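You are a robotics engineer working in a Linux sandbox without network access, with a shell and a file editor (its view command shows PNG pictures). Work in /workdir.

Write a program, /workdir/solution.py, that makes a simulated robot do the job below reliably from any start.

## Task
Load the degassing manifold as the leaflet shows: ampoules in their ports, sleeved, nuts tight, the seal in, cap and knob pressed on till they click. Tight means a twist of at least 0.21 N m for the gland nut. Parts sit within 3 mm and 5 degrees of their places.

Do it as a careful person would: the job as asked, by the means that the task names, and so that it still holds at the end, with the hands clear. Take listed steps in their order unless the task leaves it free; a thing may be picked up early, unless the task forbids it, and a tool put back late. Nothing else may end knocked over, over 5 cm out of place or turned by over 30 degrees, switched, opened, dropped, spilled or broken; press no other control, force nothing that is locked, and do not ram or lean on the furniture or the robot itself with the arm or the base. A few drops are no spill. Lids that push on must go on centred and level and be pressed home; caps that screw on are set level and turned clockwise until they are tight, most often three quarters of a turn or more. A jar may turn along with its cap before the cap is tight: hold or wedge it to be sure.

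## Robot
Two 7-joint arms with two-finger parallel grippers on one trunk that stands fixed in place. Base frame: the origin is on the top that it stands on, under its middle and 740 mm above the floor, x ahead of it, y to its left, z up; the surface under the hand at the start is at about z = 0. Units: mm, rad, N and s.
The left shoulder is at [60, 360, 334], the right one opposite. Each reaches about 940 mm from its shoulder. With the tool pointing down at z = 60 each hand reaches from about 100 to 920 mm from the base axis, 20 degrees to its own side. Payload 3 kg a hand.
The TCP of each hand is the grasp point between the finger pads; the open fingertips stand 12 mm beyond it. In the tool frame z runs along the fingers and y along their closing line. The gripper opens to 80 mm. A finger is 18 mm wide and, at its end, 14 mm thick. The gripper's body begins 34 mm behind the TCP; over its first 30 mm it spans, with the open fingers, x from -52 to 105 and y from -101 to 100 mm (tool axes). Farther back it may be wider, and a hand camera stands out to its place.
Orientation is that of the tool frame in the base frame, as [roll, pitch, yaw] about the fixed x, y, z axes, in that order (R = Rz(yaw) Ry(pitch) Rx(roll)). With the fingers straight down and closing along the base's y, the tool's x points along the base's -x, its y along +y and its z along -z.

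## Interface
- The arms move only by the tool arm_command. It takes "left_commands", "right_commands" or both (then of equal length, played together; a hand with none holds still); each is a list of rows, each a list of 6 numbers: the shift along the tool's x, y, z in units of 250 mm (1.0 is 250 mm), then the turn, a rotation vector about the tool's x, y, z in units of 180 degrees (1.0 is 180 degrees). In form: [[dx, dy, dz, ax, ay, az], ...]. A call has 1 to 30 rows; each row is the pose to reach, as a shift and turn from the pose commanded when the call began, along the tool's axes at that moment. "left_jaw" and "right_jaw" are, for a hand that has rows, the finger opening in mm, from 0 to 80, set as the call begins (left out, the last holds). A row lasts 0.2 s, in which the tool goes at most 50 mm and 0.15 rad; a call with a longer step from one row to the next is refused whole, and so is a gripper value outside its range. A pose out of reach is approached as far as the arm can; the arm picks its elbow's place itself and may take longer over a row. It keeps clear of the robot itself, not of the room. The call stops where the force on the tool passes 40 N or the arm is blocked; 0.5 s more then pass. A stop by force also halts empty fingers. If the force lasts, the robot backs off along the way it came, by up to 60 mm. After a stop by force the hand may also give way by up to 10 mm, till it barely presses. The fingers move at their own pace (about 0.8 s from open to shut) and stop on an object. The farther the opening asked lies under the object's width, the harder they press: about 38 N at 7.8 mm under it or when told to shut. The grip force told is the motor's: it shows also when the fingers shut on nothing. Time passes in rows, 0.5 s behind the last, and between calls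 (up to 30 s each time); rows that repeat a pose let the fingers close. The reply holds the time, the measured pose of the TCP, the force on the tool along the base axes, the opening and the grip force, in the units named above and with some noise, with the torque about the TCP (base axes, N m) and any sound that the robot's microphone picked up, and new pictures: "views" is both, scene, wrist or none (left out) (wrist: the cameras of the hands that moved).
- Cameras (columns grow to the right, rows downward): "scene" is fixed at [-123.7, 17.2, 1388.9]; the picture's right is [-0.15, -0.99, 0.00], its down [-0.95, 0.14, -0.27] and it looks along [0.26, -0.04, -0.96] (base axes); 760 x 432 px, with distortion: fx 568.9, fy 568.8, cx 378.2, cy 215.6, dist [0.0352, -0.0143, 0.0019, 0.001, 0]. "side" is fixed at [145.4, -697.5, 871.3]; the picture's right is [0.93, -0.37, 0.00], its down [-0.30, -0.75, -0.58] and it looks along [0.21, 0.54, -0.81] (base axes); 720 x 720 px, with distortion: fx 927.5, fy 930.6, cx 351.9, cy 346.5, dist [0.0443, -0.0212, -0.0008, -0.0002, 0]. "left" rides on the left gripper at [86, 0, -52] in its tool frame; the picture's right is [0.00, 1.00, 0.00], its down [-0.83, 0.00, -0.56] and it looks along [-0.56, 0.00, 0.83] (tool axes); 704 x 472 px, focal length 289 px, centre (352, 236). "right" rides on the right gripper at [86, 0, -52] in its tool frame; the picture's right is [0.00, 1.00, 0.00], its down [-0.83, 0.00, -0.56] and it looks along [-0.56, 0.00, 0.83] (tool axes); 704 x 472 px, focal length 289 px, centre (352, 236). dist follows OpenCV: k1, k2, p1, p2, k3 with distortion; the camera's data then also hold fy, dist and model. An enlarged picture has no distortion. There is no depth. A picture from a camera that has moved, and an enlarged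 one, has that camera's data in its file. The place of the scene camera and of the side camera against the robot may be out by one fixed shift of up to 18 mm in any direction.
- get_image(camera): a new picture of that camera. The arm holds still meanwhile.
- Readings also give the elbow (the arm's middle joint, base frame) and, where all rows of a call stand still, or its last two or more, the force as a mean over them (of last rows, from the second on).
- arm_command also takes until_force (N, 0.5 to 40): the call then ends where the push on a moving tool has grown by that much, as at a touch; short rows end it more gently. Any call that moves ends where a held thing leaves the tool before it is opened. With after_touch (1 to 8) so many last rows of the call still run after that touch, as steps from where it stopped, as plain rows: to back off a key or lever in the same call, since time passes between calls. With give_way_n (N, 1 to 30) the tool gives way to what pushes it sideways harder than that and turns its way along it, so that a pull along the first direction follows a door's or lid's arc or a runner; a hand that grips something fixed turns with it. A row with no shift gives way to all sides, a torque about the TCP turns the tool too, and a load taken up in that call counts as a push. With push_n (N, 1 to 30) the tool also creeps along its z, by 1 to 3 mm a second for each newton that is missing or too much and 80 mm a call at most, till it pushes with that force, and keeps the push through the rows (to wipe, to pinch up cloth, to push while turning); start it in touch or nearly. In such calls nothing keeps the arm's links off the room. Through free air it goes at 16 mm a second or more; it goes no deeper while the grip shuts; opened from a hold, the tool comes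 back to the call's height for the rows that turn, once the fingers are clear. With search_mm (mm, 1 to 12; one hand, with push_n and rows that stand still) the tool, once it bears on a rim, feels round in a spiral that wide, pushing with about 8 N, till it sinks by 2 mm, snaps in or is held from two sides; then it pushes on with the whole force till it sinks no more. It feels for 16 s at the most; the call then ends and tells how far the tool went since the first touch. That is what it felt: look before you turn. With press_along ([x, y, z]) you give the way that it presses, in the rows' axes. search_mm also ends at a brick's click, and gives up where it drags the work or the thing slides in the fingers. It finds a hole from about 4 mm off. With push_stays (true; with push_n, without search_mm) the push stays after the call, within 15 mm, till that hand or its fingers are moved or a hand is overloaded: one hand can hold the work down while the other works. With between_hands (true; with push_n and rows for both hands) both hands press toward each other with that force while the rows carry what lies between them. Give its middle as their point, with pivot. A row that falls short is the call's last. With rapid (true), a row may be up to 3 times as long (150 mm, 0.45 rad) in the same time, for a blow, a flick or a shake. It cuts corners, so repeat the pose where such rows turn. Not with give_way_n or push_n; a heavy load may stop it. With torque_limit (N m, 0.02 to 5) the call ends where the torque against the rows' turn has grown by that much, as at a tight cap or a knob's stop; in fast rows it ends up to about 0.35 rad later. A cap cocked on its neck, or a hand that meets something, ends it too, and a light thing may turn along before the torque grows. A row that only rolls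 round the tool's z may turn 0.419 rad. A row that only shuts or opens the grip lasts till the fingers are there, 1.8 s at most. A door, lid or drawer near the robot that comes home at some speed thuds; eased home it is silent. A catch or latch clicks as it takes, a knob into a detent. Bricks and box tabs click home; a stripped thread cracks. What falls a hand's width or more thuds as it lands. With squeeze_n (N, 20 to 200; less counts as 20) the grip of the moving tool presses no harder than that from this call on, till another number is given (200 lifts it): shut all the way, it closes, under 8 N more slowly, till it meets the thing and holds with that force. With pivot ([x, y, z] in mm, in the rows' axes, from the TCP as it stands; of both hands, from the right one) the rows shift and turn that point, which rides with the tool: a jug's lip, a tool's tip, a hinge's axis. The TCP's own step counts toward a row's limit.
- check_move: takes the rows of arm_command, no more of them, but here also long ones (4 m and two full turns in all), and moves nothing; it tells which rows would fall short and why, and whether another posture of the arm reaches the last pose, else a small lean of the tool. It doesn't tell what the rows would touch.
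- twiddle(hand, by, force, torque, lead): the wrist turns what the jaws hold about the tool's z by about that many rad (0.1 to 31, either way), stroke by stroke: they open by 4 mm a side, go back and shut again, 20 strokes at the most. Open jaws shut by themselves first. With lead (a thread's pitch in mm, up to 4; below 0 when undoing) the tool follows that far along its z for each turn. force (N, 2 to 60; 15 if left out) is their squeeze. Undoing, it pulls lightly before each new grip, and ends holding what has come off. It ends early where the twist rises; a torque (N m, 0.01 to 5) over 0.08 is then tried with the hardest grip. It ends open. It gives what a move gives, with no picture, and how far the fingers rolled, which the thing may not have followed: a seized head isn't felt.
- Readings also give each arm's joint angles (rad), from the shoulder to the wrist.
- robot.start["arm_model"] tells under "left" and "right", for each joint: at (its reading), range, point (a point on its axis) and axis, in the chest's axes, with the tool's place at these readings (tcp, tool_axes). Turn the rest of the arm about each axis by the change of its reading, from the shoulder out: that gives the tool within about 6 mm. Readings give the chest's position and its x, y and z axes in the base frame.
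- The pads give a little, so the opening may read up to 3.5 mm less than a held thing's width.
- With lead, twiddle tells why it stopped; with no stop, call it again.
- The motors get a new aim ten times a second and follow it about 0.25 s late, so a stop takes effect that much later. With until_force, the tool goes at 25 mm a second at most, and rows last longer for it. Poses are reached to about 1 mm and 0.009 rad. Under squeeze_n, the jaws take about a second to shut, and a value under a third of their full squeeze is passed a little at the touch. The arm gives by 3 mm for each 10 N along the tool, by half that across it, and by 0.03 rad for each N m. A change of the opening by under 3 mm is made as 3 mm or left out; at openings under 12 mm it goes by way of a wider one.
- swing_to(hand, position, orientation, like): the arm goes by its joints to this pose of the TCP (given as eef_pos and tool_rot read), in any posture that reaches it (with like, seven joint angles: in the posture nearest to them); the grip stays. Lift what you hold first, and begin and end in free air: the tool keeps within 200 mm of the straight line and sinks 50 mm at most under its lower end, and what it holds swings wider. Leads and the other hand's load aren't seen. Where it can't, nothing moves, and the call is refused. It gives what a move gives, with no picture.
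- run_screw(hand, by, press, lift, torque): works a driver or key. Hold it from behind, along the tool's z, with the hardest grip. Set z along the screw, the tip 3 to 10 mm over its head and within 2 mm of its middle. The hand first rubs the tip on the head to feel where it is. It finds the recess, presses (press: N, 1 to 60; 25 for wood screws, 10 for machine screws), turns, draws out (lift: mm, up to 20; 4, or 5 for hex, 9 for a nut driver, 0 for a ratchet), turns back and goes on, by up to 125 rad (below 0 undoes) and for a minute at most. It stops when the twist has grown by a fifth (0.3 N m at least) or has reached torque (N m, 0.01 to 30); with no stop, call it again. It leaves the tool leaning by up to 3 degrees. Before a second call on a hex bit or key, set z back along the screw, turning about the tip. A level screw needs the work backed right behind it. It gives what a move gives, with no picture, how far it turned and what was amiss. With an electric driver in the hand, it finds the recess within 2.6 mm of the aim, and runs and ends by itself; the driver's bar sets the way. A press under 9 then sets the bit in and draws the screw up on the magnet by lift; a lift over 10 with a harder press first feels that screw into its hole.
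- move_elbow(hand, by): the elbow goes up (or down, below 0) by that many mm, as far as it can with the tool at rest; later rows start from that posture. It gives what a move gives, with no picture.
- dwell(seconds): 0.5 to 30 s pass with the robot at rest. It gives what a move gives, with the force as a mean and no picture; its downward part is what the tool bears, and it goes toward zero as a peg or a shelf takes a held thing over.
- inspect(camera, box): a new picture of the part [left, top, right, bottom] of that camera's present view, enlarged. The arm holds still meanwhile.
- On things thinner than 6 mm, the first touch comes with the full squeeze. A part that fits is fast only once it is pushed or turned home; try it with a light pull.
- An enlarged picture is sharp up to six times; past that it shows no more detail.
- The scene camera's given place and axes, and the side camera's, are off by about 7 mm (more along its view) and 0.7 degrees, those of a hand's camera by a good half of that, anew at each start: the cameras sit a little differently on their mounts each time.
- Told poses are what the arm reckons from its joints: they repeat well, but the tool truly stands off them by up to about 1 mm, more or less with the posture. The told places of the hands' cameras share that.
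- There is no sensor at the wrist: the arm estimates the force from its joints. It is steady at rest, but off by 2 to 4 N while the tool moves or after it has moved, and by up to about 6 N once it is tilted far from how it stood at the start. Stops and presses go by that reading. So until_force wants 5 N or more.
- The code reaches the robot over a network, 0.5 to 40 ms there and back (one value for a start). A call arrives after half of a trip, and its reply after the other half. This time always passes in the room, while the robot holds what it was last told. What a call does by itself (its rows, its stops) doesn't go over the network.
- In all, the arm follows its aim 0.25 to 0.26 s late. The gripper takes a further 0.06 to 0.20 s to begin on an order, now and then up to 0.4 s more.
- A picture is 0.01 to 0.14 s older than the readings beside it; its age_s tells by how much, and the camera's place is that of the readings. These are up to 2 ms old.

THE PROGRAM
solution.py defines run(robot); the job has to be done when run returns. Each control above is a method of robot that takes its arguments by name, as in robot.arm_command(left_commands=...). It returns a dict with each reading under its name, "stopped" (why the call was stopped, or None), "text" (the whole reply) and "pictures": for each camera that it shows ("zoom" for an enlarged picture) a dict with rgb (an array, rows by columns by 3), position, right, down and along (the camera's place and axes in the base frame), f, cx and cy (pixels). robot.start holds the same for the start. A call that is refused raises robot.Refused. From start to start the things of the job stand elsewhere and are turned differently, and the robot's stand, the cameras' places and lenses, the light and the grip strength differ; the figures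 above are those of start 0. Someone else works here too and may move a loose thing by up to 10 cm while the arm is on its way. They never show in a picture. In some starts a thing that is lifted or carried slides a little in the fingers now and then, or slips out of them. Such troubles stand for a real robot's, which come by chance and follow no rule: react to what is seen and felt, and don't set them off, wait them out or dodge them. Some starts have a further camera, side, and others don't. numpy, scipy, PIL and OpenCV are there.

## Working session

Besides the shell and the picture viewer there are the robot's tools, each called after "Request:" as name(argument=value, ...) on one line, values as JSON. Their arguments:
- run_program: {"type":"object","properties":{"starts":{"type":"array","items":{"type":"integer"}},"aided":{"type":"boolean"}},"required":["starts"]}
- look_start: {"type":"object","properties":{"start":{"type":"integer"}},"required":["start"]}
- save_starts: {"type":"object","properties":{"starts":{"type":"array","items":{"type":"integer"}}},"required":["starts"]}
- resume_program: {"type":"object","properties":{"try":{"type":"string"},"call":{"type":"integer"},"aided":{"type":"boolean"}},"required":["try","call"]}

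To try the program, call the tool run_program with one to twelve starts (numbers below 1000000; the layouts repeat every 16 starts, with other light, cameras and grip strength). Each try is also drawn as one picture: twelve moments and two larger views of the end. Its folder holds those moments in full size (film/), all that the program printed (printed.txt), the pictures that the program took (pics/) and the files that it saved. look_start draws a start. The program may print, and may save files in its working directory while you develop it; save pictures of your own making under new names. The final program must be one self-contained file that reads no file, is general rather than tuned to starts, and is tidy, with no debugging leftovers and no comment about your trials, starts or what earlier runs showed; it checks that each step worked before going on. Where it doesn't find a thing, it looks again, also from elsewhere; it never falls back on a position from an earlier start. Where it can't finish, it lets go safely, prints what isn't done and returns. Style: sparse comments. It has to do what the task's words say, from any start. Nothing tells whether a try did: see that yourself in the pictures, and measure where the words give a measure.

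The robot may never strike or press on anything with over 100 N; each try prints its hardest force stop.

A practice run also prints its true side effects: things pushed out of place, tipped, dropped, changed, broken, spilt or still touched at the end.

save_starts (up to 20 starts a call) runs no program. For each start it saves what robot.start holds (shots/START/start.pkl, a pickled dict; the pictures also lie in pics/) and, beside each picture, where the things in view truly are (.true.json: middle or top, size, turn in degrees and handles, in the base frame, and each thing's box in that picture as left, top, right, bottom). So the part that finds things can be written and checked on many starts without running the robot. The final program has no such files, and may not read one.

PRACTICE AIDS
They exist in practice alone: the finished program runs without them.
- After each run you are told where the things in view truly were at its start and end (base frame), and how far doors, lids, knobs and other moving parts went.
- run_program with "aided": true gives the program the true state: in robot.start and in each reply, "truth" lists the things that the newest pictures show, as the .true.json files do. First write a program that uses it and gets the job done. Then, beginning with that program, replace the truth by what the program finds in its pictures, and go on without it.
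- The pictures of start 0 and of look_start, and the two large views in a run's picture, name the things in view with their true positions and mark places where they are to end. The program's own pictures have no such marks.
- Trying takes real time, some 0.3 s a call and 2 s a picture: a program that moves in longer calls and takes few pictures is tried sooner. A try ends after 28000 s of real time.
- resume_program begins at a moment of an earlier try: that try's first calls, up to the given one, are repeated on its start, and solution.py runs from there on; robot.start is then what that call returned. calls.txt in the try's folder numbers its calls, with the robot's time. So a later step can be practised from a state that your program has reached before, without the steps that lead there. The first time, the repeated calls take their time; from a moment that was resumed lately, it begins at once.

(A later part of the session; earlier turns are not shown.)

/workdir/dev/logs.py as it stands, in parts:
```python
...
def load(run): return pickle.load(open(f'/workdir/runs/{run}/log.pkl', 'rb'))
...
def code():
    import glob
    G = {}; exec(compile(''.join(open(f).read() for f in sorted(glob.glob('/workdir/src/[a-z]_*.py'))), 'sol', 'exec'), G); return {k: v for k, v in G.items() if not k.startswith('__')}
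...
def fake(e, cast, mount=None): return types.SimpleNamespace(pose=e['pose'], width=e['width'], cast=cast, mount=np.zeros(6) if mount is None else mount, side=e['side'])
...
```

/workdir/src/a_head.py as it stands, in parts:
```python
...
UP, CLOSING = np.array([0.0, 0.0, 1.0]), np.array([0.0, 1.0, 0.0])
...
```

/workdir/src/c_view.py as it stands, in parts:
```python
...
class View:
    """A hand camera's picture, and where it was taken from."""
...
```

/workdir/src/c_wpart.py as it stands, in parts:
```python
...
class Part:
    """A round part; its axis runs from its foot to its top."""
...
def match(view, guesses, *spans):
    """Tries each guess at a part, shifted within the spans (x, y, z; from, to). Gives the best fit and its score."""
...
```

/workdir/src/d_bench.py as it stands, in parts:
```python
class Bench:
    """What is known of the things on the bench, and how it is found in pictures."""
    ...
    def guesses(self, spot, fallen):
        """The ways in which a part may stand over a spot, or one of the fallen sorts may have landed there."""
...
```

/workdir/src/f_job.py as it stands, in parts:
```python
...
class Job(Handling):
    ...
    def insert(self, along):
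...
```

```bash
cd /workdir && cat src/f_job.py
```

```text
class Handling(Lookout):
    """Takes up loose parts, and brings those that are fallen or hard to reach within easy reach."""

    HOVER = 55
    LEANS, UTMOST_LEANS = np.array([0, 0.3, -0.3, -0.45, 0.6, 0.75, 0.85, 0.9]), (-0.56, 0.95)

    def __init__(self, robot):
        super().__init__(robot)
        self.taken_from = None

    def pick_plans(self, arm, part, lean=0.0, unusual=False):
        """Plans to come down on a part. A leaning hand goes as low as it can, and may grip a little short."""
        yaws = part.heading + self.YAWS[::6] if part.lying else np.arange(48) * np.pi / 24 if lean else self.YAWS
        axes = tool_axes(np.tile(yaws, 2 if lean else 1), lean)
        if part.upright and not lean:
            grasp = np.tile(part.foot + KINDS[part.kind].grip * UP, (len(axes), 1))
        else:
            lowest = (hand_points(0) @ axes[0].T)[:, 2].min()
            short = np.where(np.arange(len(axes)) < len(yaws), 6, 6 + 2.5 / max(abs(np.sin(lean)), 0.3))[:, None]
            grasp = part.middle + max(1.5 - lowest - part.width(UP) / 2, 1) * UP - short * axes[:, :, 2] * [1, 1, 0]
        widths = np.round([part.width(closing) for closing in axes[:, :, 1]])
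        for slack in (28 if lean > 0.86 else 16, 8):
            plans = [plan for width in set(widths) for plan in self.plans(
                arm, grasp[widths == width] + [[self.HOVER * UP], [0 * UP]], axes[widths == width], width + slack, [part.prism], unusual)]
            if plans:
                break
        extra = lambda plan: 0.1 * np.linalg.norm((plan.position - part.middle)[:2]) + 1.5 * (slack == 8)
        return sorted((p._replace(cost=p.cost + extra(p)) for p in plans), key=lambda p: p.cost)

    def approach(self, plan, part):
        """Goes over the part and looks. Gives the part as it is seen, and the plan set right."""
        arm, self.lost_at = plan.arm, part.middle
        self.travel(plan)
        self.jaws(arm, plan.opening)
        view = self.look(arm)
        self.notice(view)
        there = [p for p in self.bench.named(part.kind, part.colour) if np.linalg.norm(p.middle - part.middle) < 10]
        seen = self.bench.locate(view, there[0], True) if there else None
        if seen and part.kind not in ONE_WAY_UP and seen.axis @ part.axis < 0:
            part = part.flipped
        if not seen or np.linalg.norm(seen.middle - part.middle) > 10 or seen.axis @ part.axis < 0.9:
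            self.fallen |= not part.upright
            raise Mishap(f"the {part.kind} has been moved")
        turn = spin(wrap(seen.heading - part.heading) * part.lying * UP)
        plan = plan._replace(position=seen.middle + turn @ (plan.position - part.middle), axes=turn @ plan.axes)
        others = [b for b in self.bench.things() if b != seen.prism]
        path = plan.position - grid([0], [0], np.linspace(0, self.HOVER, 5))
        if self.planner.hand_room(path, plan.axes[None], hand_points(plan.opening), others, (-1, -4)).min() < -0.7:
            raise Mishap(f"something is in the way of the {part.kind}")
        return plan, seen

    def lower(self, plan):
        low = plan.position - self.HOVER * UP
        self.slide(plan.arm, low + 34 * UP, plan.axes)
        self.slide(plan.arm, low, step=4, until_force=10)
        if plan.arm.pose[0][2] > low[2] + 2.5:
            self.shunned.append(plan.q)
            raise Mishap("the hand met something on its way down")

    def pick(self, plan, part):
        plan, part = self.approach(plan, part)
        arm = plan.arm
        self.lower(plan)
        if not self.grip(arm, part.width(plan.axes[:, 1]), KINDS[part.kind].squeeze):
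            self.jaws(arm, plan.opening)
            raise Mishap(f"the {part.kind} was not in the fingers")
        held = part.moved(-arm.pose[0]).moved(0, arm.pose[1].T)
        arm.held, self.taken_from = held.moved(-held.middle * CLOSING), part.middle * [1, 1, 0]
        self.bench.loose.remove(part)
        self.slide(arm, plan.position, plan.axes, step=14)

    def release_lean(self, axis, name):
        """The lean at which a part, with that axis in the hand, settles nearest to upright, and how near (-1 to 1)."""
        rises = axis[0] * np.sin(self.LEANS) - axis[2] * np.cos(self.LEANS)
        rises = rises if name in ONE_WAY_UP else abs(rises)
        settles = (rises > 0.8) | (abs(rises) < 0.25) | (rises < -0.97)
        best = np.where(settles, rises - 0.01 * abs(self.LEANS), -2).argmax()
        return self.LEANS[best], rises[best]

    def free_spots(self, part, arms):
        """Clear spots of the bench: those first that are near, and at an easy reach for this arm and one of the others."""
        if part.kind == "ampoule":
            return [self.taken_from]
        spots = self.bench.place(0) + grid(np.arange(-200, 211, 25), np.arange(-400, 401, 25), [0])
        spots = spots[gap(self.bench.things(), spots[:, None] + 5 * UP, KINDS[part.kind].radius) > 39]
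        distance = lambda point: np.linalg.norm((spots - point)[:, :2], axis=1)
        strain = lambda arm: np.maximum(abs(distance(arm.shoulder) - 490) - 60, 0)
        effort = strain(self.working) + np.min([strain(arm) for arm in arms], 0) + 0.2 * distance(self.working.pose[0])
        return spots[np.argsort(effort)][:70]

    def set_down(self, takers):
        """Puts the held part on a free spot where one of those arms can take it; an ampoule goes back into the rack."""
        arm, choices = self.working, []
        part, opening = arm.held, arm.width + 16
        axes = tool_axes(self.YAWS, self.release_lean(part.axis, part.kind)[0])
        leaning = part.moved(0, axes[0])
        height = max(leaning.width(UP) / 2 - leaning.middle[2] - 2, 1.1 - (hand_points(opening) @ axes[0].T)[:, 2].min())
        for spot in self.free_spots(part, takers):
            down = spot + height * UP - axes @ part.middle * [1, 1, 0]
            for plan in self.plans(arm, (down + self.HOVER * UP, down + 2 * UP), axes, opening)[:1]:
                there = part.moved(0, plan.axes).resting(spot)
                costs = [taking.cost for taker in takers for taking in self.pick_plans(taker, there)]
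                if costs or there.lying:
                    choices.append((plan.cost + 0.5 * min(costs, default=3) + 0.05 * len(choices), plan, there))
            if len(choices) == 8:
                break
        if not choices:
            raise Mishap("there is no free spot on the bench")
        self.put(*min(choices, key=lambda choice: choice[0])[1:])

    def put(self, plan, there):
        arm = plan.arm
        self.travel(plan)
        self.settle(arm)
        self.notice(self.look(arm))
        if gap([p.prism for p in self.bench.loose], there.middle[None]) < 34:
            raise Mishap("the spot is not free")
        self.slide(arm, plan.position - (self.HOVER - 30) * UP)
        self.slide(arm, plan.position - self.HOVER * UP, step=2, until_force=6)
        if plan.position[2] - arm.pose[0][2] < self.HOVER - 20:
            raise Mishap("the part met something on its way down")
        self.jaws(arm, plan.opening)
        self.bench.loose.append(there)
        self.slide(arm, plan.position, plan.axes, step=14)

    def corner_plans(self, arm, part):
        """Plans for a part in a tight corner: the wide-open hand stands to one side and draws the part in as it shuts."""
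        spot, points, plans = self.bench.floor(part.middle), hand_points(80), []
        neighbours = [p.prism for p in self.bench.loose if p is not part]
        for lean, tilt, side in grid([0.6, 0.9, 0.95], [0, 0.09], [-1, 1]):
            axes = spin(np.outer(np.arange(96) * np.pi / 48, UP)) @ spin([side * tilt, 0, 0]) @ tool_axes(0, lean)
            across = side * level(axes[:, :, 1])
            aside = np.array([(35 - part.width(way) / 2) * way for way in across])
            low = spot - aside - 7 * axes[:, :, 2] * [1, 1, 0] + (1.5 - (points @ axes[0].T)[:, 2].min()) * UP
            clear = gap(neighbours, spot - np.linspace(0, 55, 6)[:, None] * across[:, None]) > KINDS[part.kind].radius
            if clear.any():
                plans += self.plans(arm, low[clear] + [[self.HOVER * UP], [0 * UP]], axes[clear], 80, [part.prism], True)
        return plans

    def free(self, part):
        """Takes a fallen or ill-placed part in any way that serves, or else takes away a neighbour of it."""
        def cost(plan, lean):
            rise = self.release_lean(part.axis @ plan.axes, part.kind)[1]
            return plan.cost + (lean in self.UTMOST_LEANS) + (2 * lean ** 2 if part.upright else -20 * rise)

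        choices = []
        for lean in (*self.LEANS, *self.UTMOST_LEANS):
            for arm in self.arms:
                plans = self.pick_plans(arm, part, lean) or self.pick_plans(arm, part, lean, True)
                choices += [plan._replace(cost=cost(plan, lean)) for plan in plans]
            if part.upright and choices and min(plan.cost for plan in choices) < 2 + 2 * lean ** 2:
                break
        choices = choices or [plan for arm in self.arms for plan in self.corner_plans(arm, part)]
        if choices:
            self.note("free", part, self.easiest(choices))
            return self.pick(self.easiest(choices), part)
        near = [p for p in self.bench.loose if p is not part and np.linalg.norm(p.middle - part.middle) < 75 and p.kind != "ampoule"]
        plans = [(plan.cost, plan, p) for p in near for arm in self.arms for plan in self.pick_plans(arm, p)[:1]]
        if plans:
            return self.pick(*min(plans, key=lambda choice: choice[0])[1:])
        self.shunned, self.lost_at = [], part.middle
        self.look_again(part)
        raise Mishap(f"the {part.kind} is out of reach")


class Job(Handling):
    """The steps of the leaflet."""

    def __init__(self, robot):
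        super().__init__(robot)
        self.to_do, self.misses = list(STEPS), 0

    def do(self):
        self.survey()
        self.persist(self.clear_corners, tries=8)
        while self.to_do:
            self.shunned, self.misses = [], 0
            self.persist(self.load, *self.to_do[0], tries=12)
            del self.to_do[0]

    def withdraw(self, attempt):
        if self.working and self.working.held:
            self.set_down(self.arms)
        self.park()

    def clear_corners(self, attempt):
        """Brings out the parts that no upright hand could take once the ampoules stand in the manifold."""
        for _ in range(15):
            held = self.working and self.working.held
            if held:
                self.set_down(self.placers(held.kind, next(along for name, _, along in self.to_do if name == held.kind)))
            self.search()
            self.bench.fitted = [Part("ampoule", None, self.bench.place(along, 38), UP) for along in PORTS]
            stuck = [p for p in self.bench.loose if p.kind != "ampoule" and not any(self.pick_plans(arm, p) for arm in self.arms)]
            self.bench.fitted = []
            if not stuck or attempt == 7:
                return
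            self.free(max(stuck, key=lambda p: min(np.linalg.norm(p.foot - arm.shoulder) for arm in self.arms)))

    def load(self, name, colour, along, attempt):
        self.fallen |= attempt > 1
        first_time = not self.bench.fitted_at(along, name)
        if first_time:
            self.fetch(name, colour, along)
            self.insert(along)
        if name == "nut":
            self.tighten(along, first_time)
        if first_time or name == "nut":
            self.let_go(name)
        if name in ("cap", "knob") and not self.clicked:
            self.press_home(name, along)
        self.verify(name, along)

    def place_plans(self, arms, name, along):
        kind = KINDS[name]
        path = [self.bench.place(along, z + kind.grip) for z in (kind.entry + 26, kind.seat)]
        for unusual in (False, True):
            plans = [plan for arm in arms for plan in
                     self.plans(arm, path, tool_axes(self.YAWS), 2 * kind.radius + 10, self.bench.at(along), unusual)[:1]]
            if plans:
                return plans
        self.shunned = []
        raise Mishap("its place is out of reach")

    def placers(self, name, along):
        """The arms that reach a place, and how hard it is for each."""
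        return {plan.arm: plan.cost for plan in self.place_plans(self.arms, name, along)}

    def fetch(self, name, colour, along):
        """Gets a part upright into a hand that reaches its place, after setting it right if need be."""
        placers = self.placers(name, along)
        for _ in range(7):
            held = self.working and self.working.held
            if held:
                well_held = held.axis[2] < -0.99 and self.misses < 4
                if (held.kind, held.colour) == (name, colour) and self.working in placers and well_held:
                    return
                self.set_down(placers)
            self.misses = 0
            self.search()
            parts = sorted(self.bench.named(name, colour), key=lambda part: -part.axis[2])
            choices = [(plan._replace(cost=plan.cost + cost), part) for part in parts if part.upright
                       for arm, cost in placers.items() for plan in self.pick_plans(arm, part)[:1]]
            if choices:
                best = self.easiest([plan for plan, _ in choices])
                self.pick(*next(choice for choice in choices if choice[0] is best))
            else:
                self.free(parts[0])
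        raise Mishap(f"the {name} could not be taken")

    def go_over(self, arms, name, along):
        """Brings a hand over a place and looks at that and at what it holds. Gives the place as it is seen."""
        self.travel(self.easiest(self.place_plans(arms, name, along)))
        arm, kind = self.working, KINDS[name]
        self.settle(arm)
        region = [ring(kind.radius + 8, z) + arm.aim[0] for z in (kind.height - kind.grip + 6, -kind.grip - 8)]
        view = self.look(arm, np.vstack(region + [ring(26, 45) + self.bench.place(along)]))
        if arm.held:
            arm.held = seen_in_hand(view, arm.held)
        return self.bench.find_place(view, along, [arm.held.moved(*view.tool).hull()] if arm.held else [])

    def insert(self, along):
        arm, self.clicked = self.working, False
        kind = KINDS[arm.held.kind]
        self.misses += 1
        target = self.go_over([arm], arm.held.kind, along)
        over_foot, posture = -arm.aim[1] @ arm.held.foot, arm.q
        foot = lambda: arm.pose[0][2] - over_foot[2]
        self.slide(arm, target * [1, 1, 0] + (kind.entry + 4) * UP + over_foot, step=12, rest=1)
        self.note("aim", arm.held, target - self.bench.place(along), arm.pose[0] - arm.aim[0])
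        self.to_height(arm, max(kind.entry - 5, kind.seat) + over_foot[2], step=1.5, until_force=7)
        if foot() > kind.entry - 2 and self.misses > 1:
            self.play(arm, np.zeros((3, 6)), arm.aim, push_n=8, search_mm=3)
        if foot() < kind.entry - 2:
            if foot() > kind.seat + 8:
                self.to_height(arm, kind.seat + 5 + over_foot[2], step=4, until_force=8)
            self.to_height(arm, kind.seat - 1 - 0.5 * kind.push + over_foot[2], step=1.5, until_force=kind.push)
        self.note("seated", arm.pose[0] - over_foot - target * [1, 1, 0], arm.force, self.clicked)
        if foot() > kind.seat + 2:
            self.shunned.append(posture)
            raise Mishap(f"the {arm.held.kind} did not go home")
        home = NUT_HOME if arm.held.kind == "nut" else kind.seat
        self.bench.fitted.append(replace(arm.held, foot=self.bench.place(along, home), axis=UP))

    def tighten(self, along, in_hand):
        """Turns the nut clockwise, stroke by stroke, until the twist has stopped two strokes in a row."""
        width, height = 2 * KINDS["nut"].radius, 71.5
        if not in_hand:
            target = self.go_over(self.arms, "nut", along)
            self.jaws(self.working, width + 10)
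            self.slide(self.working, target * [1, 1, 0] + 115 * UP)
            self.to_height(self.working, height, step=4, until_force=10)
        arm, free_run, stops = self.working, 15.0 * in_hand, 0
        arm.held = None
        try:
            for stroke in range(30):
                if (stroke or not in_hand) and not self.grip(arm, width, 30 if free_run > 1 else 45):
                    raise Mishap("the nut was lost")
                on = self.roll_range(arm, width + 8, self.bench.at(along))[1]
                if free_run > 1:
                    self.roll(arm, min(on, free_run))
                    free_run -= on
                else:
                    stops = stops + 1 if self.roll(arm, min(on, 4.4), step=0.15, torque_limit=0.3) else 0
                    self.note("stroke", round(on, 2), stops, arm.force, arm.pose[0])
                if stops == 2:
                    return self.settle(arm)
                self.jaws(arm, width + 8)
                if arm.aim[0][2] > height + 2:
                    self.to_height(arm, height, step=4, until_force=10)
                back, on = self.roll_range(arm, width + 8, self.bench.at(along))
                if on < (1.2 if stops else 3):
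                    self.roll(arm, max(back, -1.5) if stops else back)
            raise Mishap("the nut does not come tight")
        except Mishap:
            self.let_go("nut")
            raise

    def let_go(self, name):
        kind = KINDS[name]
        self.jaws(self.working, 2 * kind.radius + 10)
        self.to_height(self.working, max(kind.entry, kind.seat + kind.height) + 35, rest=1)

    def press_home(self, name, along):
        """Presses a cap or knob down with the shut fingers."""
        target, kind = self.go_over(self.arms, name, along), KINDS[name]
        arm, touch = self.working, kind.seat + kind.height + 12
        self.slide(arm, target * [1, 1, 0] + (touch + 20) * UP)
        self.jaws(arm, 0, squeeze_n=20)
        self.to_height(arm, touch - 20, step=1.2, until_force=32)
        self.note("thumb", arm.pose[0][2] - touch, arm.force, self.clicked)
        self.to_height(arm, touch + 20, step=8)
        self.let_go(name)
        if not self.clicked:
            self.verify(name, along)
            raise Mishap(f"the {name} does not click")

    def verify(self, name, along):
        """Sees that the part sits in its place. If it does not, it counts as loose again."""
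        part, spot = self.bench.fitted_at(along, name), self.bench.place(along)
        ampoule = [spot + np.vstack([ring(6, 68), ring(6, 102)])] if name in ("sleeve", "nut") else []
        for again in (False, True):
            if again:
                self.shunned.append(self.working.q)
                self.go_over(self.arms, name, along)
            view = self.look(self.working, spot + np.vstack([ring(28, 40), ring(28, 105)]))
            view.hide(ampoule)
            self.note("verify", match(view, [part], (-2, 2), (-2, 2), (-2, 4))[1])
            if match(view, [part], (-2, 2), (-2, 2), (-2, 4))[1] > 0.1:
                return
        self.bench.fitted.remove(part)
        self.lost_at, self.fallen = spot, True
        stuck, score = match(view, [part], (-2, 2), (-2, 2), (4, 45))
        if score > self.bench.FAIR_MATCH:
            self.bench.loose.append(stuck)
        raise Mishap(f"the {name} is not in its place")


def run(robot):
    job = Job(robot)
    try:
        job.do()
    except (Mishap, robot.Refused) as problem:
        print(f"Not done: {', '.join(f'{colour} {name}' for name, colour, _ in job.to_do)} ({problem})")
    try:
        job.persist(job.withdraw)
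    except Mishap as problem:
        print(f"The hands are not parked ({problem})")
```

```bash
cd /workdir && cat src/c_wpart.py; cat tmp/ly.py; cat dev/logs.py; cat dev/log.py
```

```text
@dataclass(eq=False, frozen=True)
class Part:
    """A round part; its axis runs from its foot to its top."""
    kind: str
    colour: str
    foot: np.ndarray
    axis: np.ndarray

    @property
    def middle(self):
        return self.foot + KINDS[self.kind].height / 2 * self.axis

    @property
    def focus(self):
        """The middle of what shows of it."""
        return self.foot + np.mean(PROFILES[self.kind], 0)[1] * self.axis

    @property
    def upright(self):
        return self.axis[2] > 0.7

    @property
    def lying(self):
        return abs(self.axis[2]) <= 0.7

    @property
    def heading(self):
        return np.arctan2(self.axis[1], self.axis[0])

    @property
    def flipped(self):
        return replace(self, foot=2 * self.middle - self.foot, axis=-self.axis)

    @property
    def prism(self):
        kind, (x, y, z) = KINDS[self.kind], self.middle
        if self.lying:
            return Prism(x, y, z + kind.radius, 0, kind.height / 2, kind.radius, self.heading)
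        return Prism(x, y, z + kind.height / 2, kind.radius)

    @property
    def axes(self):
        across = unit(np.cross(self.axis, np.eye(3)[abs(self.axis).argmin()]))
        return np.c_[across, np.cross(self.axis, across), self.axis]

    def moved(self, shift, axes=np.eye(3)):
        return replace(self, foot=axes @ self.foot + shift, axis=axes @ self.axis)

    def turned(self, rotvec):
        """The same part, turned about its middle."""
        return self.moved(-self.middle).moved(self.middle, spin(rotvec))

    def width(self, direction):
        kind, along = KINDS[self.kind], min(1, abs(self.axis @ direction))
        return kind.height * along + 2 * kind.radius * np.sqrt(1 - along ** 2)

    def resting(self, spot):
        """The same part as it comes to rest with its middle over the spot."""
        part = replace(self, axis=level(self.axis) if self.lying else UP * (1 if self.upright or self.kind not in ONE_WAY_UP else -1))
        return part.moved(spot + part.width(UP) / 2 * UP - part.middle)

    def hull(self):
        profile = [(6, 0), (6, 64)] if self.kind == "ampoule" else PROFILES[self.kind]
        return np.vstack([ring(radius, z, count=12) for radius, z in profile]) @ self.axes.T + self.foot

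    def outline(self, eye):
        """The edges that show from eye, spots on the part's faces, and the share of the view that each spot stands for."""
        axes, out = self.axes, ring(1, 0, count=40)
        eye = (eye - self.foot) @ axes
        profile = np.array(PROFILES[self.kind], float)
        steps = np.diff(profile, axis=0)
        facing = steps[:, 1:] * (out @ eye - profile[1:, :1]) - steps[:, :1] * (eye[2] - profile[1:, 1:])
        shows, (dr, dz) = np.pad(facing > 0, ((1, 1), (0, 0))), np.pad(unit(steps), ((1, 1), (0, 0))).T
        bends = dr[:-1] * dz[1:] - dz[:-1] * dr[1:]
        edges = [rim(radius, z, count=40)[(before ^ after) & (bend >= 0) | before & after & (abs(bend) > 0.9)]
                 for (radius, z), before, after, bend in zip(profile, shows, shows[1:], bends) if radius]
        bearing, distance = np.arctan2(eye[1], eye[0]), np.hypot(*eye[:2])
        for low, high in zip(profile, profile[1:]):
            if high[1] - low[1] > 5 and distance > low[0]:
                for angle in bearing + np.arccos(low[0] / distance) * np.array([-1, 1]):
                    lift = np.array([[np.cos(angle), np.sin(angle), 0], UP])
                    edges.append(line(low @ lift, high @ lift, 2))
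        middles = (profile[1:] + profile[:-1]) / 2
        spots = np.vstack([ring(radius, z, count=40) for radius, z in middles])
        shares = (np.maximum(facing, 0) * middles[:, :1]).ravel()
        return moved(np.vstack(edges), axes, self.foot), spots[shares > 0] @ axes.T + self.foot, shares[shares > 0] / shares.sum()


def match(view, guesses, *spans):
    """Tries each guess at a part, shifted within the spans (x, y, z; from, to). Gives the best fit and its score."""
    def best(part, spans, step):
        shifts = grid(*[np.arange(np.ceil(low / step), np.floor(high / step) + 1) * step for low, high in spans])
        edges, spots, shares = part.outline(view.position)
        pixels = view.project(spots + shifts[:, None])
        seen = view.read(view.clear, pixels) * shares
        tint = np.maximum(view.read(view.colour(part.colour), pixels), 0.45 * view.read(view.glare, pixels))
        tint = (tint * seen).sum(1) / np.maximum(seen.sum(1), 0.5)
        scores = view.support(edges, shifts).sum(1) / (len(edges) / 2 + 50) + np.interp(tint, [0, 0.4, 1], [-0.9, 0, 0.2])
        return part.moved(shifts[scores.argmax()]), scores.max()

    step = min(1.5, 2.5 / view.scale(guesses[0].middle))
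    rough = sorted((best(part, spans, step) for part in guesses), key=lambda fit: -fit[1])
    near = [(-step, step) if low < high else (0, 0) for low, high in spans]
    return max((best(part, near, step / 3) for part, _ in rough[:5]), key=lambda fit: fit[1])


def fit_pose(views, edges, pivot, leeway, reaches, colour=None):
    """The shift, and the turn about the upright through pivot, that put edges where the views show them."""
    def model(view, values):
        change = values * leeway
        return moved(edges[view] - np.r_[pivot, 0, 0, 0], spin(change[3] * UP), pivot + change[:3])

    values, share = fit_edges(views, model, np.zeros(4), np.zeros(4), np.ones(4), reaches, colour)
    return values[:3] * leeway[:3], values[3] * leeway[3], share


def adjust(view, part, leeway):
    edges = view.unhidden(part.outline(view.position)[0])
    shift, turn, _ = fit_pose([view], {view: edges}, part.middle, np.array(leeway), (2, 1, 0.7))
    return part.turned(turn * UP).moved(shift)


def seen_in_hand(view, held):
    """How a part sits in the fingers, in which it may have slid."""
    tcp, axes = view.tool
    part = held.moved(tcp, axes)
    across = [part.moved(shift * axes[:, 0]) for shift in np.arange(-4, 4.1, 0.5)]
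    seen, score = match(view, across[::2], (0, 0), (0, 0), (-17, 13))
    slid = abs(seen.foot[2] - part.foot[2]) > 2.5
    if not slid:
        seen = match(view, across, (0, 0), (0, 0), (0, 0))[0]
    if score < 0.2:
        raise Mishap(f"the {held.kind} sits askew in the fingers")
    return adjust(view, seen, (2, 2, 1.5 if slid else 0.5, 0)).moved(-tcp).moved(0, axes.T)


import sys; sys.path.insert(0,'/workdir/dev')
from logs import *
g=types.SimpleNamespace(**code()); L=load('036_start58'); ims=[]; UP=g.UP
for e in L:
    if e['n'] in (59,62,580,583,589,595):
        pic=dict(e['pic'],rgb=cv2.imdecode(e['pic']['rgb'],1)); v=g.View(pic,fake(e,e['cast'],e['mount'])); b=g.Bench([]); b.manifold,b.rack,b.leaflet=e['fix']
        G=b.guesses(np.array([138,-122,0.]),[('nut','brass')]); G=[p for p in G if p.kind=='nut']
        r=[g.match(v,x,(-10,10),(-10,10),(0,0)) for x in ([p for p in G if p.upright],[p for p in G if p.axis[2]<-.7],[p for p in G if p.lying])]
        print(e['n'],e['by'],[(np.round(p.middle),np.round(p.axis,1),round(float(s),2)) for p,s in r],round(float(v.scale(r[0][0].middle)),2))
        c=np.int32(v.project(np.array([138,-122,15.]))); h=int(35*v.scale(r[0][0].middle)); ims.append(np.pad(pic['rgb'],((200,200),(200,200),(0,0)))[c[1]+200-h:c[1]+200+h,c[0]+200-h:c[0]+200+h])
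mont(ims,'/workdir/tmp/a.png',3,300)
import pickle, numpy as np, cv2
def load(run): return pickle.load(open(f'/workdir/runs/{run}/log.pkl', 'rb'))
def mont(ims, out, cols, width=None):
    ims = [np.asarray(i).astype(np.uint8) for i in ims]
    ims = [np.dstack([i] * 3) if i.ndim == 2 else i for i in ims]
    if width: ims = [cv2.resize(i, (width, int(round(i.shape[0] * width / i.shape[1]))), interpolation=cv2.INTER_AREA if width < i.shape[1] else cv2.INTER_CUBIC) for i in ims]
    h, w = max(i.shape[0] for i in ims), max(i.shape[1] for i in ims); rows = -(-len(ims) // cols)
    M = np.zeros((rows * (h + 2), cols * (w + 2), 3), np.uint8)
    for k, i in enumerate(ims): y, x = k // cols * (h + 2), k % cols * (w + 2); M[y:y + i.shape[0], x:x + i.shape[1]] = i
    cv2.imwrite(out, M[..., ::-1])
RUNS = [f'015_start{s}' for s in (0, 3, 8, 12)] + [f'019_start{s}' for s in (17, 18, 20, 21, 22, 23, 25, 26, 28, 29, 30, 31)]
import runpy, types, sys
sys.path.insert(0, '/workdir/tmp')
np.set_printoptions(precision=2, suppress=True, linewidth=200)
def code():
    import glob
    G = {}; exec(compile(''.join(open(f).read() for f in sorted(glob.glob('/workdir/src/[a-z]_*.py'))), 'sol', 'exec'), G); return {k: v for k, v in G.items() if not k.startswith('__')}
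MS = {0:(286,-50),1:(286,150),2:(236,150),3:(336,0),4:(336,0),8:(336,0),11:(336,0),13:(336,0),5:(336,150),6:(336,-100),7:(336,-200),14:(336,-200),9:(286,250),10:(236,200),12:(336,200),15:(336,100)}
def true_m(run): return np.r_[MS[int(run.split('start')[1]) % 16], 0.0]
def fake(e, cast, mount=None): return types.SimpleNamespace(pose=e['pose'], width=e['width'], cast=cast, mount=np.zeros(6) if mount is None else mount, side=e['side'])
def draw(view, pts, scale=2, im=None, col=(0, 255, 0)):
    if im is None: im = cv2.resize(np.clip(view.rgb, 0, 255).astype(np.uint8), None, fx=scale, fy=scale, interpolation=cv2.INTER_CUBIC)
    for p in (view.project(pts[:, :3]) + 0.5) * scale - 0.5:
        if abs(p).max() < 1e4: cv2.circle(im, tuple(np.int32(np.round(p * 8))), 6, col, -1, cv2.LINE_AA, 3)
    return im
NAMES = {'ampoule': 'ampoule', 'seal sleeve': 'sleeve', 'gland nut': 'nut', 'port seal': 'seal', 'port cap': 'cap', 'vent knob': 'knob'}
def kind_of(t): return next((v for k, v in NAMES.items() if t['name'].endswith(k)), None)
def fitted(L, i, G):
    """Parts on the manifold at log entry i, from the steps done."""
    steps = list(dict.fromkeys(e['step'] for e in L[:i + 1] if e['step']))[:-1]; M = L[i]['manifold']
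    return [G['Part'](k, c or G['KINDS'][k].colour, G['placed']([0, a, 46.5 if k == 'nut' else G['KINDS'][k].seat], M), G['UP']) for k, a, c in steps]

import pickle, time, traceback, sys
OUT = open('out.txt', 'w'); LOG = []
np.set_printoptions(precision=2, suppress=True, linewidth=200)
class Spy:
    def __init__(s, robot): s.r = robot; s.start = robot.start; s.Refused = robot.Refused; s.n = 0; s.t = 0; s.last = None
    def __getattr__(s, name):
        def f(**k):
            s.n += 1
            try: r = getattr(s.r, name)(**k)
            except s.Refused as e:
                print(s.n, 'REFUSED', name, {a: np.round(b, 2) for a, b in k.items() if a in ('position', 'like')}, e, file=OUT, flush=True); raise
            s.t = r.get('time', s.t); s.last = r
            extra = [l for l in r['text'].split('\n') if l and not l.startswith(('left_', 'right_', 'left joints', 'right joints', 'chest', 'time'))]
            if 'passed its limit' in r['text'] or 'blocked' in r['text']:
                h = 'left' if 'left hand' in r['text'] else 'right'
                print(s.n, 'FORCE', name, [l[:260] for l in extra if 'stopped' in l], *[np.array(r[h + x]) for x in ('_eef_pos', '_joint angles', '_ft_force')], 'goal', np.array(k.get('like', 0)), file=OUT)
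            extra = [l[:70] for l in extra if 'by as much as was asked' not in l and 'by the amount asked' not in l and 'stops so far' not in l]
            if name not in ('get_image', 'inspect') and extra: print(s.n, s.t, name, extra, file=OUT, flush=True)
            return r
        return f
Part.__repr__ = lambda p: f'<{p.colour} {p.kind} {np.round(p.foot, 1)} {np.round(p.axis, 2)}>'
Arm.__repr__ = lambda a: a.side
Plan.__repr__ = lambda p: f'<{p.arm} cost {p.cost:.1f} at {np.round(p.position)} z {p.axes[:, 2]} y {p.axes[:, 1]} open {p.opening}>'
Rig.note = lambda s, *a: print(s.robot.n, s.robot.t, *a, file=OUT, flush=True)
def hook(cls, name, before=None, after=None):
    old = getattr(cls, name)
    def new(s, *a, **k):
        if before: before(s, *a, **k)
        r = old(s, *a, **k)
        if after: after(s, r, *a, **k)
        return r
    new.__name__ = name; setattr(cls, name, new)
def logged(s, r, arm, points=None):
    pic = dict(list(s.robot.last['pictures'].values())[0]); pic['rgb'] = cv2.imencode('.png', np.asarray(pic['rgb']))[1]; b = s.bench
    t = lambda p: p and (p.kind, p.colour, p.foot, p.axis)
    LOG.append(dict(n=s.robot.n, by=sys._getframe(2).f_code.co_name, pic=pic, side=arm.side, pose=arm.pose, q=arm.q, width=arm.width, truth=s.robot.last.get('truth'), cast=arm.cast, mount=arm.mount,
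                    held=t(arm.held), step=s.to_do[:1], fix=(b.manifold, b.rack, b.leaflet), loose=[t(p) for p in b.loose], fitted=[t(p) for p in b.fitted]))
hook(Rig, 'look', after=logged)
hook(Job, 'load', lambda s, *a: s.note('== load', *a, 'cpu', round(time.process_time(), 1)))
hook(Rig, 'swing', after=lambda s, r, arm, q: s.note('  swing', r, arm.side, np.round(arm.aim[0]), q))
hook(Lookout, 'survey', after=lambda s, r: s.note('survey', s.bench.manifold, s.bench.rack, s.bench.leaflet, [a.mount for a in s.arms], *s.bench.loose, 'missing', s.bench.missing(), sep='\n') if 0 else s.note('survey', s.bench.manifold, s.bench.rack, s.bench.leaflet, [a.mount for a in s.arms], s.bench.loose, 'missing', s.bench.missing()))
hook(Lookout, 'gaze', lambda s, *a: s.note('gaze', *a, s.bench.missing()))
hook(Lookout, 'look_again', lambda s, p: s.note('  again', p, 'missing', s.bench.missing()))
hook(Handling, 'approach', after=lambda s, r, plan, part: s.note('approach', part, r[1], r[0]))
hook(Handling, 'put', after=lambda s, r, plan, there: s.note('put', there, plan))
hook(Handling, 'pick', after=lambda s, r, plan, part: s.note('picked', plan.arm.held, plan.arm.width))
plain_run = run
def run(robot):
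    try: plain_run(Spy(robot)); print('END', file=OUT, flush=True)
    except Exception as e:
        print('FAILED', traceback.format_exc(), file=OUT, flush=True); print('FAILED', repr(e))
    pickle.dump(LOG, open('log.pkl', 'wb'))
```

```bash
cd /workdir && ls runs | tail -30 && cat > tmp/ly2.py <<'E'
import sys, glob, os, time; sys.path.insert(0,'/workdir/dev')
from logs import *
g=types.SimpleNamespace(**code()); UP=g.UP
res={}
for run in sys.argv[1:]:
  L=load(run)
  for i,e in enumerate(L):
    if e['by'] not in ('approach',) or e['fix'][0] is None or not e['loose']: continue
    P=[g.Part(*p) for p in e['loose']]
    p=min(P,key=lambda p:np.linalg.norm((p.middle-e['pose'][0])[:2]))
    if p.kind=='ampoule': continue
    pic=dict(e['pic'],rgb=cv2.imdecode(e['pic']['rgb'],1)); v=g.View(pic,fake(e,e['cast'],e['mount'])); b=g.Bench([]); b.manifold,b.rack,b.leaflet=e['fix']
    t=time.time()
    G=b.guesses(p.focus,[(p.kind,p.colour)]); G=[x for x in G if x.kind==p.kind]
    r=[g.match(v,x,(-10,10),(-10,10),(0,0))[1] if x else -9 for x in ([x for x in G if x.upright],[x for x in G if x.axis[2]<-.7],[x for x in G if x.lying])]
    cls=0 if p.upright else 2 if p.lying else 1
    res.setdefault((p.kind,cls),[]).append(r)
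    if np.argmax(r)!=cls or sorted(r)[-1]-sorted(r)[-2]<0.15: print(run,e['n'],p.kind,cls,np.round(r,2),round(time.time()-t,1))
for k,v in res.items():
    v=np.array(v); print(k,len(v),'min',v.min(0),'med',np.median(v,0),'max',v.max(0))
E
python3 tmp/ly2.py $(cd runs; ls -d 036_*)
```

```text
023_start35
024_start36
024_start39
024_start40
024_start41
024_start42
024_start43
024_start44
024_start45
024_start46
024_start47
025_start42
026_start42
027_start42
028_start42
029_start42
030_start42
031_start42
032_start42
033_start42
034_start42
035_start42
036_start35
036_start39
036_start40
036_start42
036_start45
036_start58
037_start42
038_start42
036_start39 207 sleeve 0 [-1.02 -9.   -0.64] 0.2
036_start42 413 nut 0 [-1.93 -1.95 -1.61] 0.1
036_start58 580 nut 0 [0.06 0.19 0.7 ] 0.1
036_start58 586 nut 0 [0.1  0.18 0.68] 0.1
036_start58 592 nut 0 [0.04 0.23 0.61] 0.1
036_start58 598 nut 0 [0.05 0.15 0.72] 0.1
036_start58 604 nut 0 [0.38 0.23 1.06] 0.1
036_start58 610 nut 0 [0.16 0.17 0.79] 0.1
036_start58 616 nut 0 [0.11 0.26 0.7 ] 0.1
036_start58 622 nut 0 [0.11 0.15 0.71] 0.1
036_start58 628 nut 0 [0.08 0.24 0.66] 0.1
036_start58 637 nut 0 [0.11 0.19 0.66] 0.1
036_start58 643 nut 0 [0.12 0.21 0.74] 0.2
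036_start58 649 nut 0 [0.11 0.21 0.75] 0.2
('sleeve', 0) 36 min [-1.02 -9.   -0.64] med [ 0.84 -9.    0.2 ] max [ 1.08 -9.    0.35]
('nut', 0) 48 min [-1.93 -1.95 -1.61] med [1.2  0.31 0.34] max [1.29 0.52 1.06]
('seal', 0) 10 min [ 0.94 -9.   -9.  ] med [ 1.16 -9.   -9.  ] max [ 1.31 -9.   -9.  ]
('cap', 0) 6 min [0.92 0.55 0.27] med [0.95 0.66 0.42] max [0.95 0.69 0.5 ]
('knob', 0) 7 min [0.88 0.46 0.39] med [0.92 0.51 0.54] max [0.92 0.52 0.63]
('sleeve', 2) 3 min [ 0.15 -9.    0.69] med [ 0.19 -9.    0.72] max [ 0.25 -9.    0.87]
```

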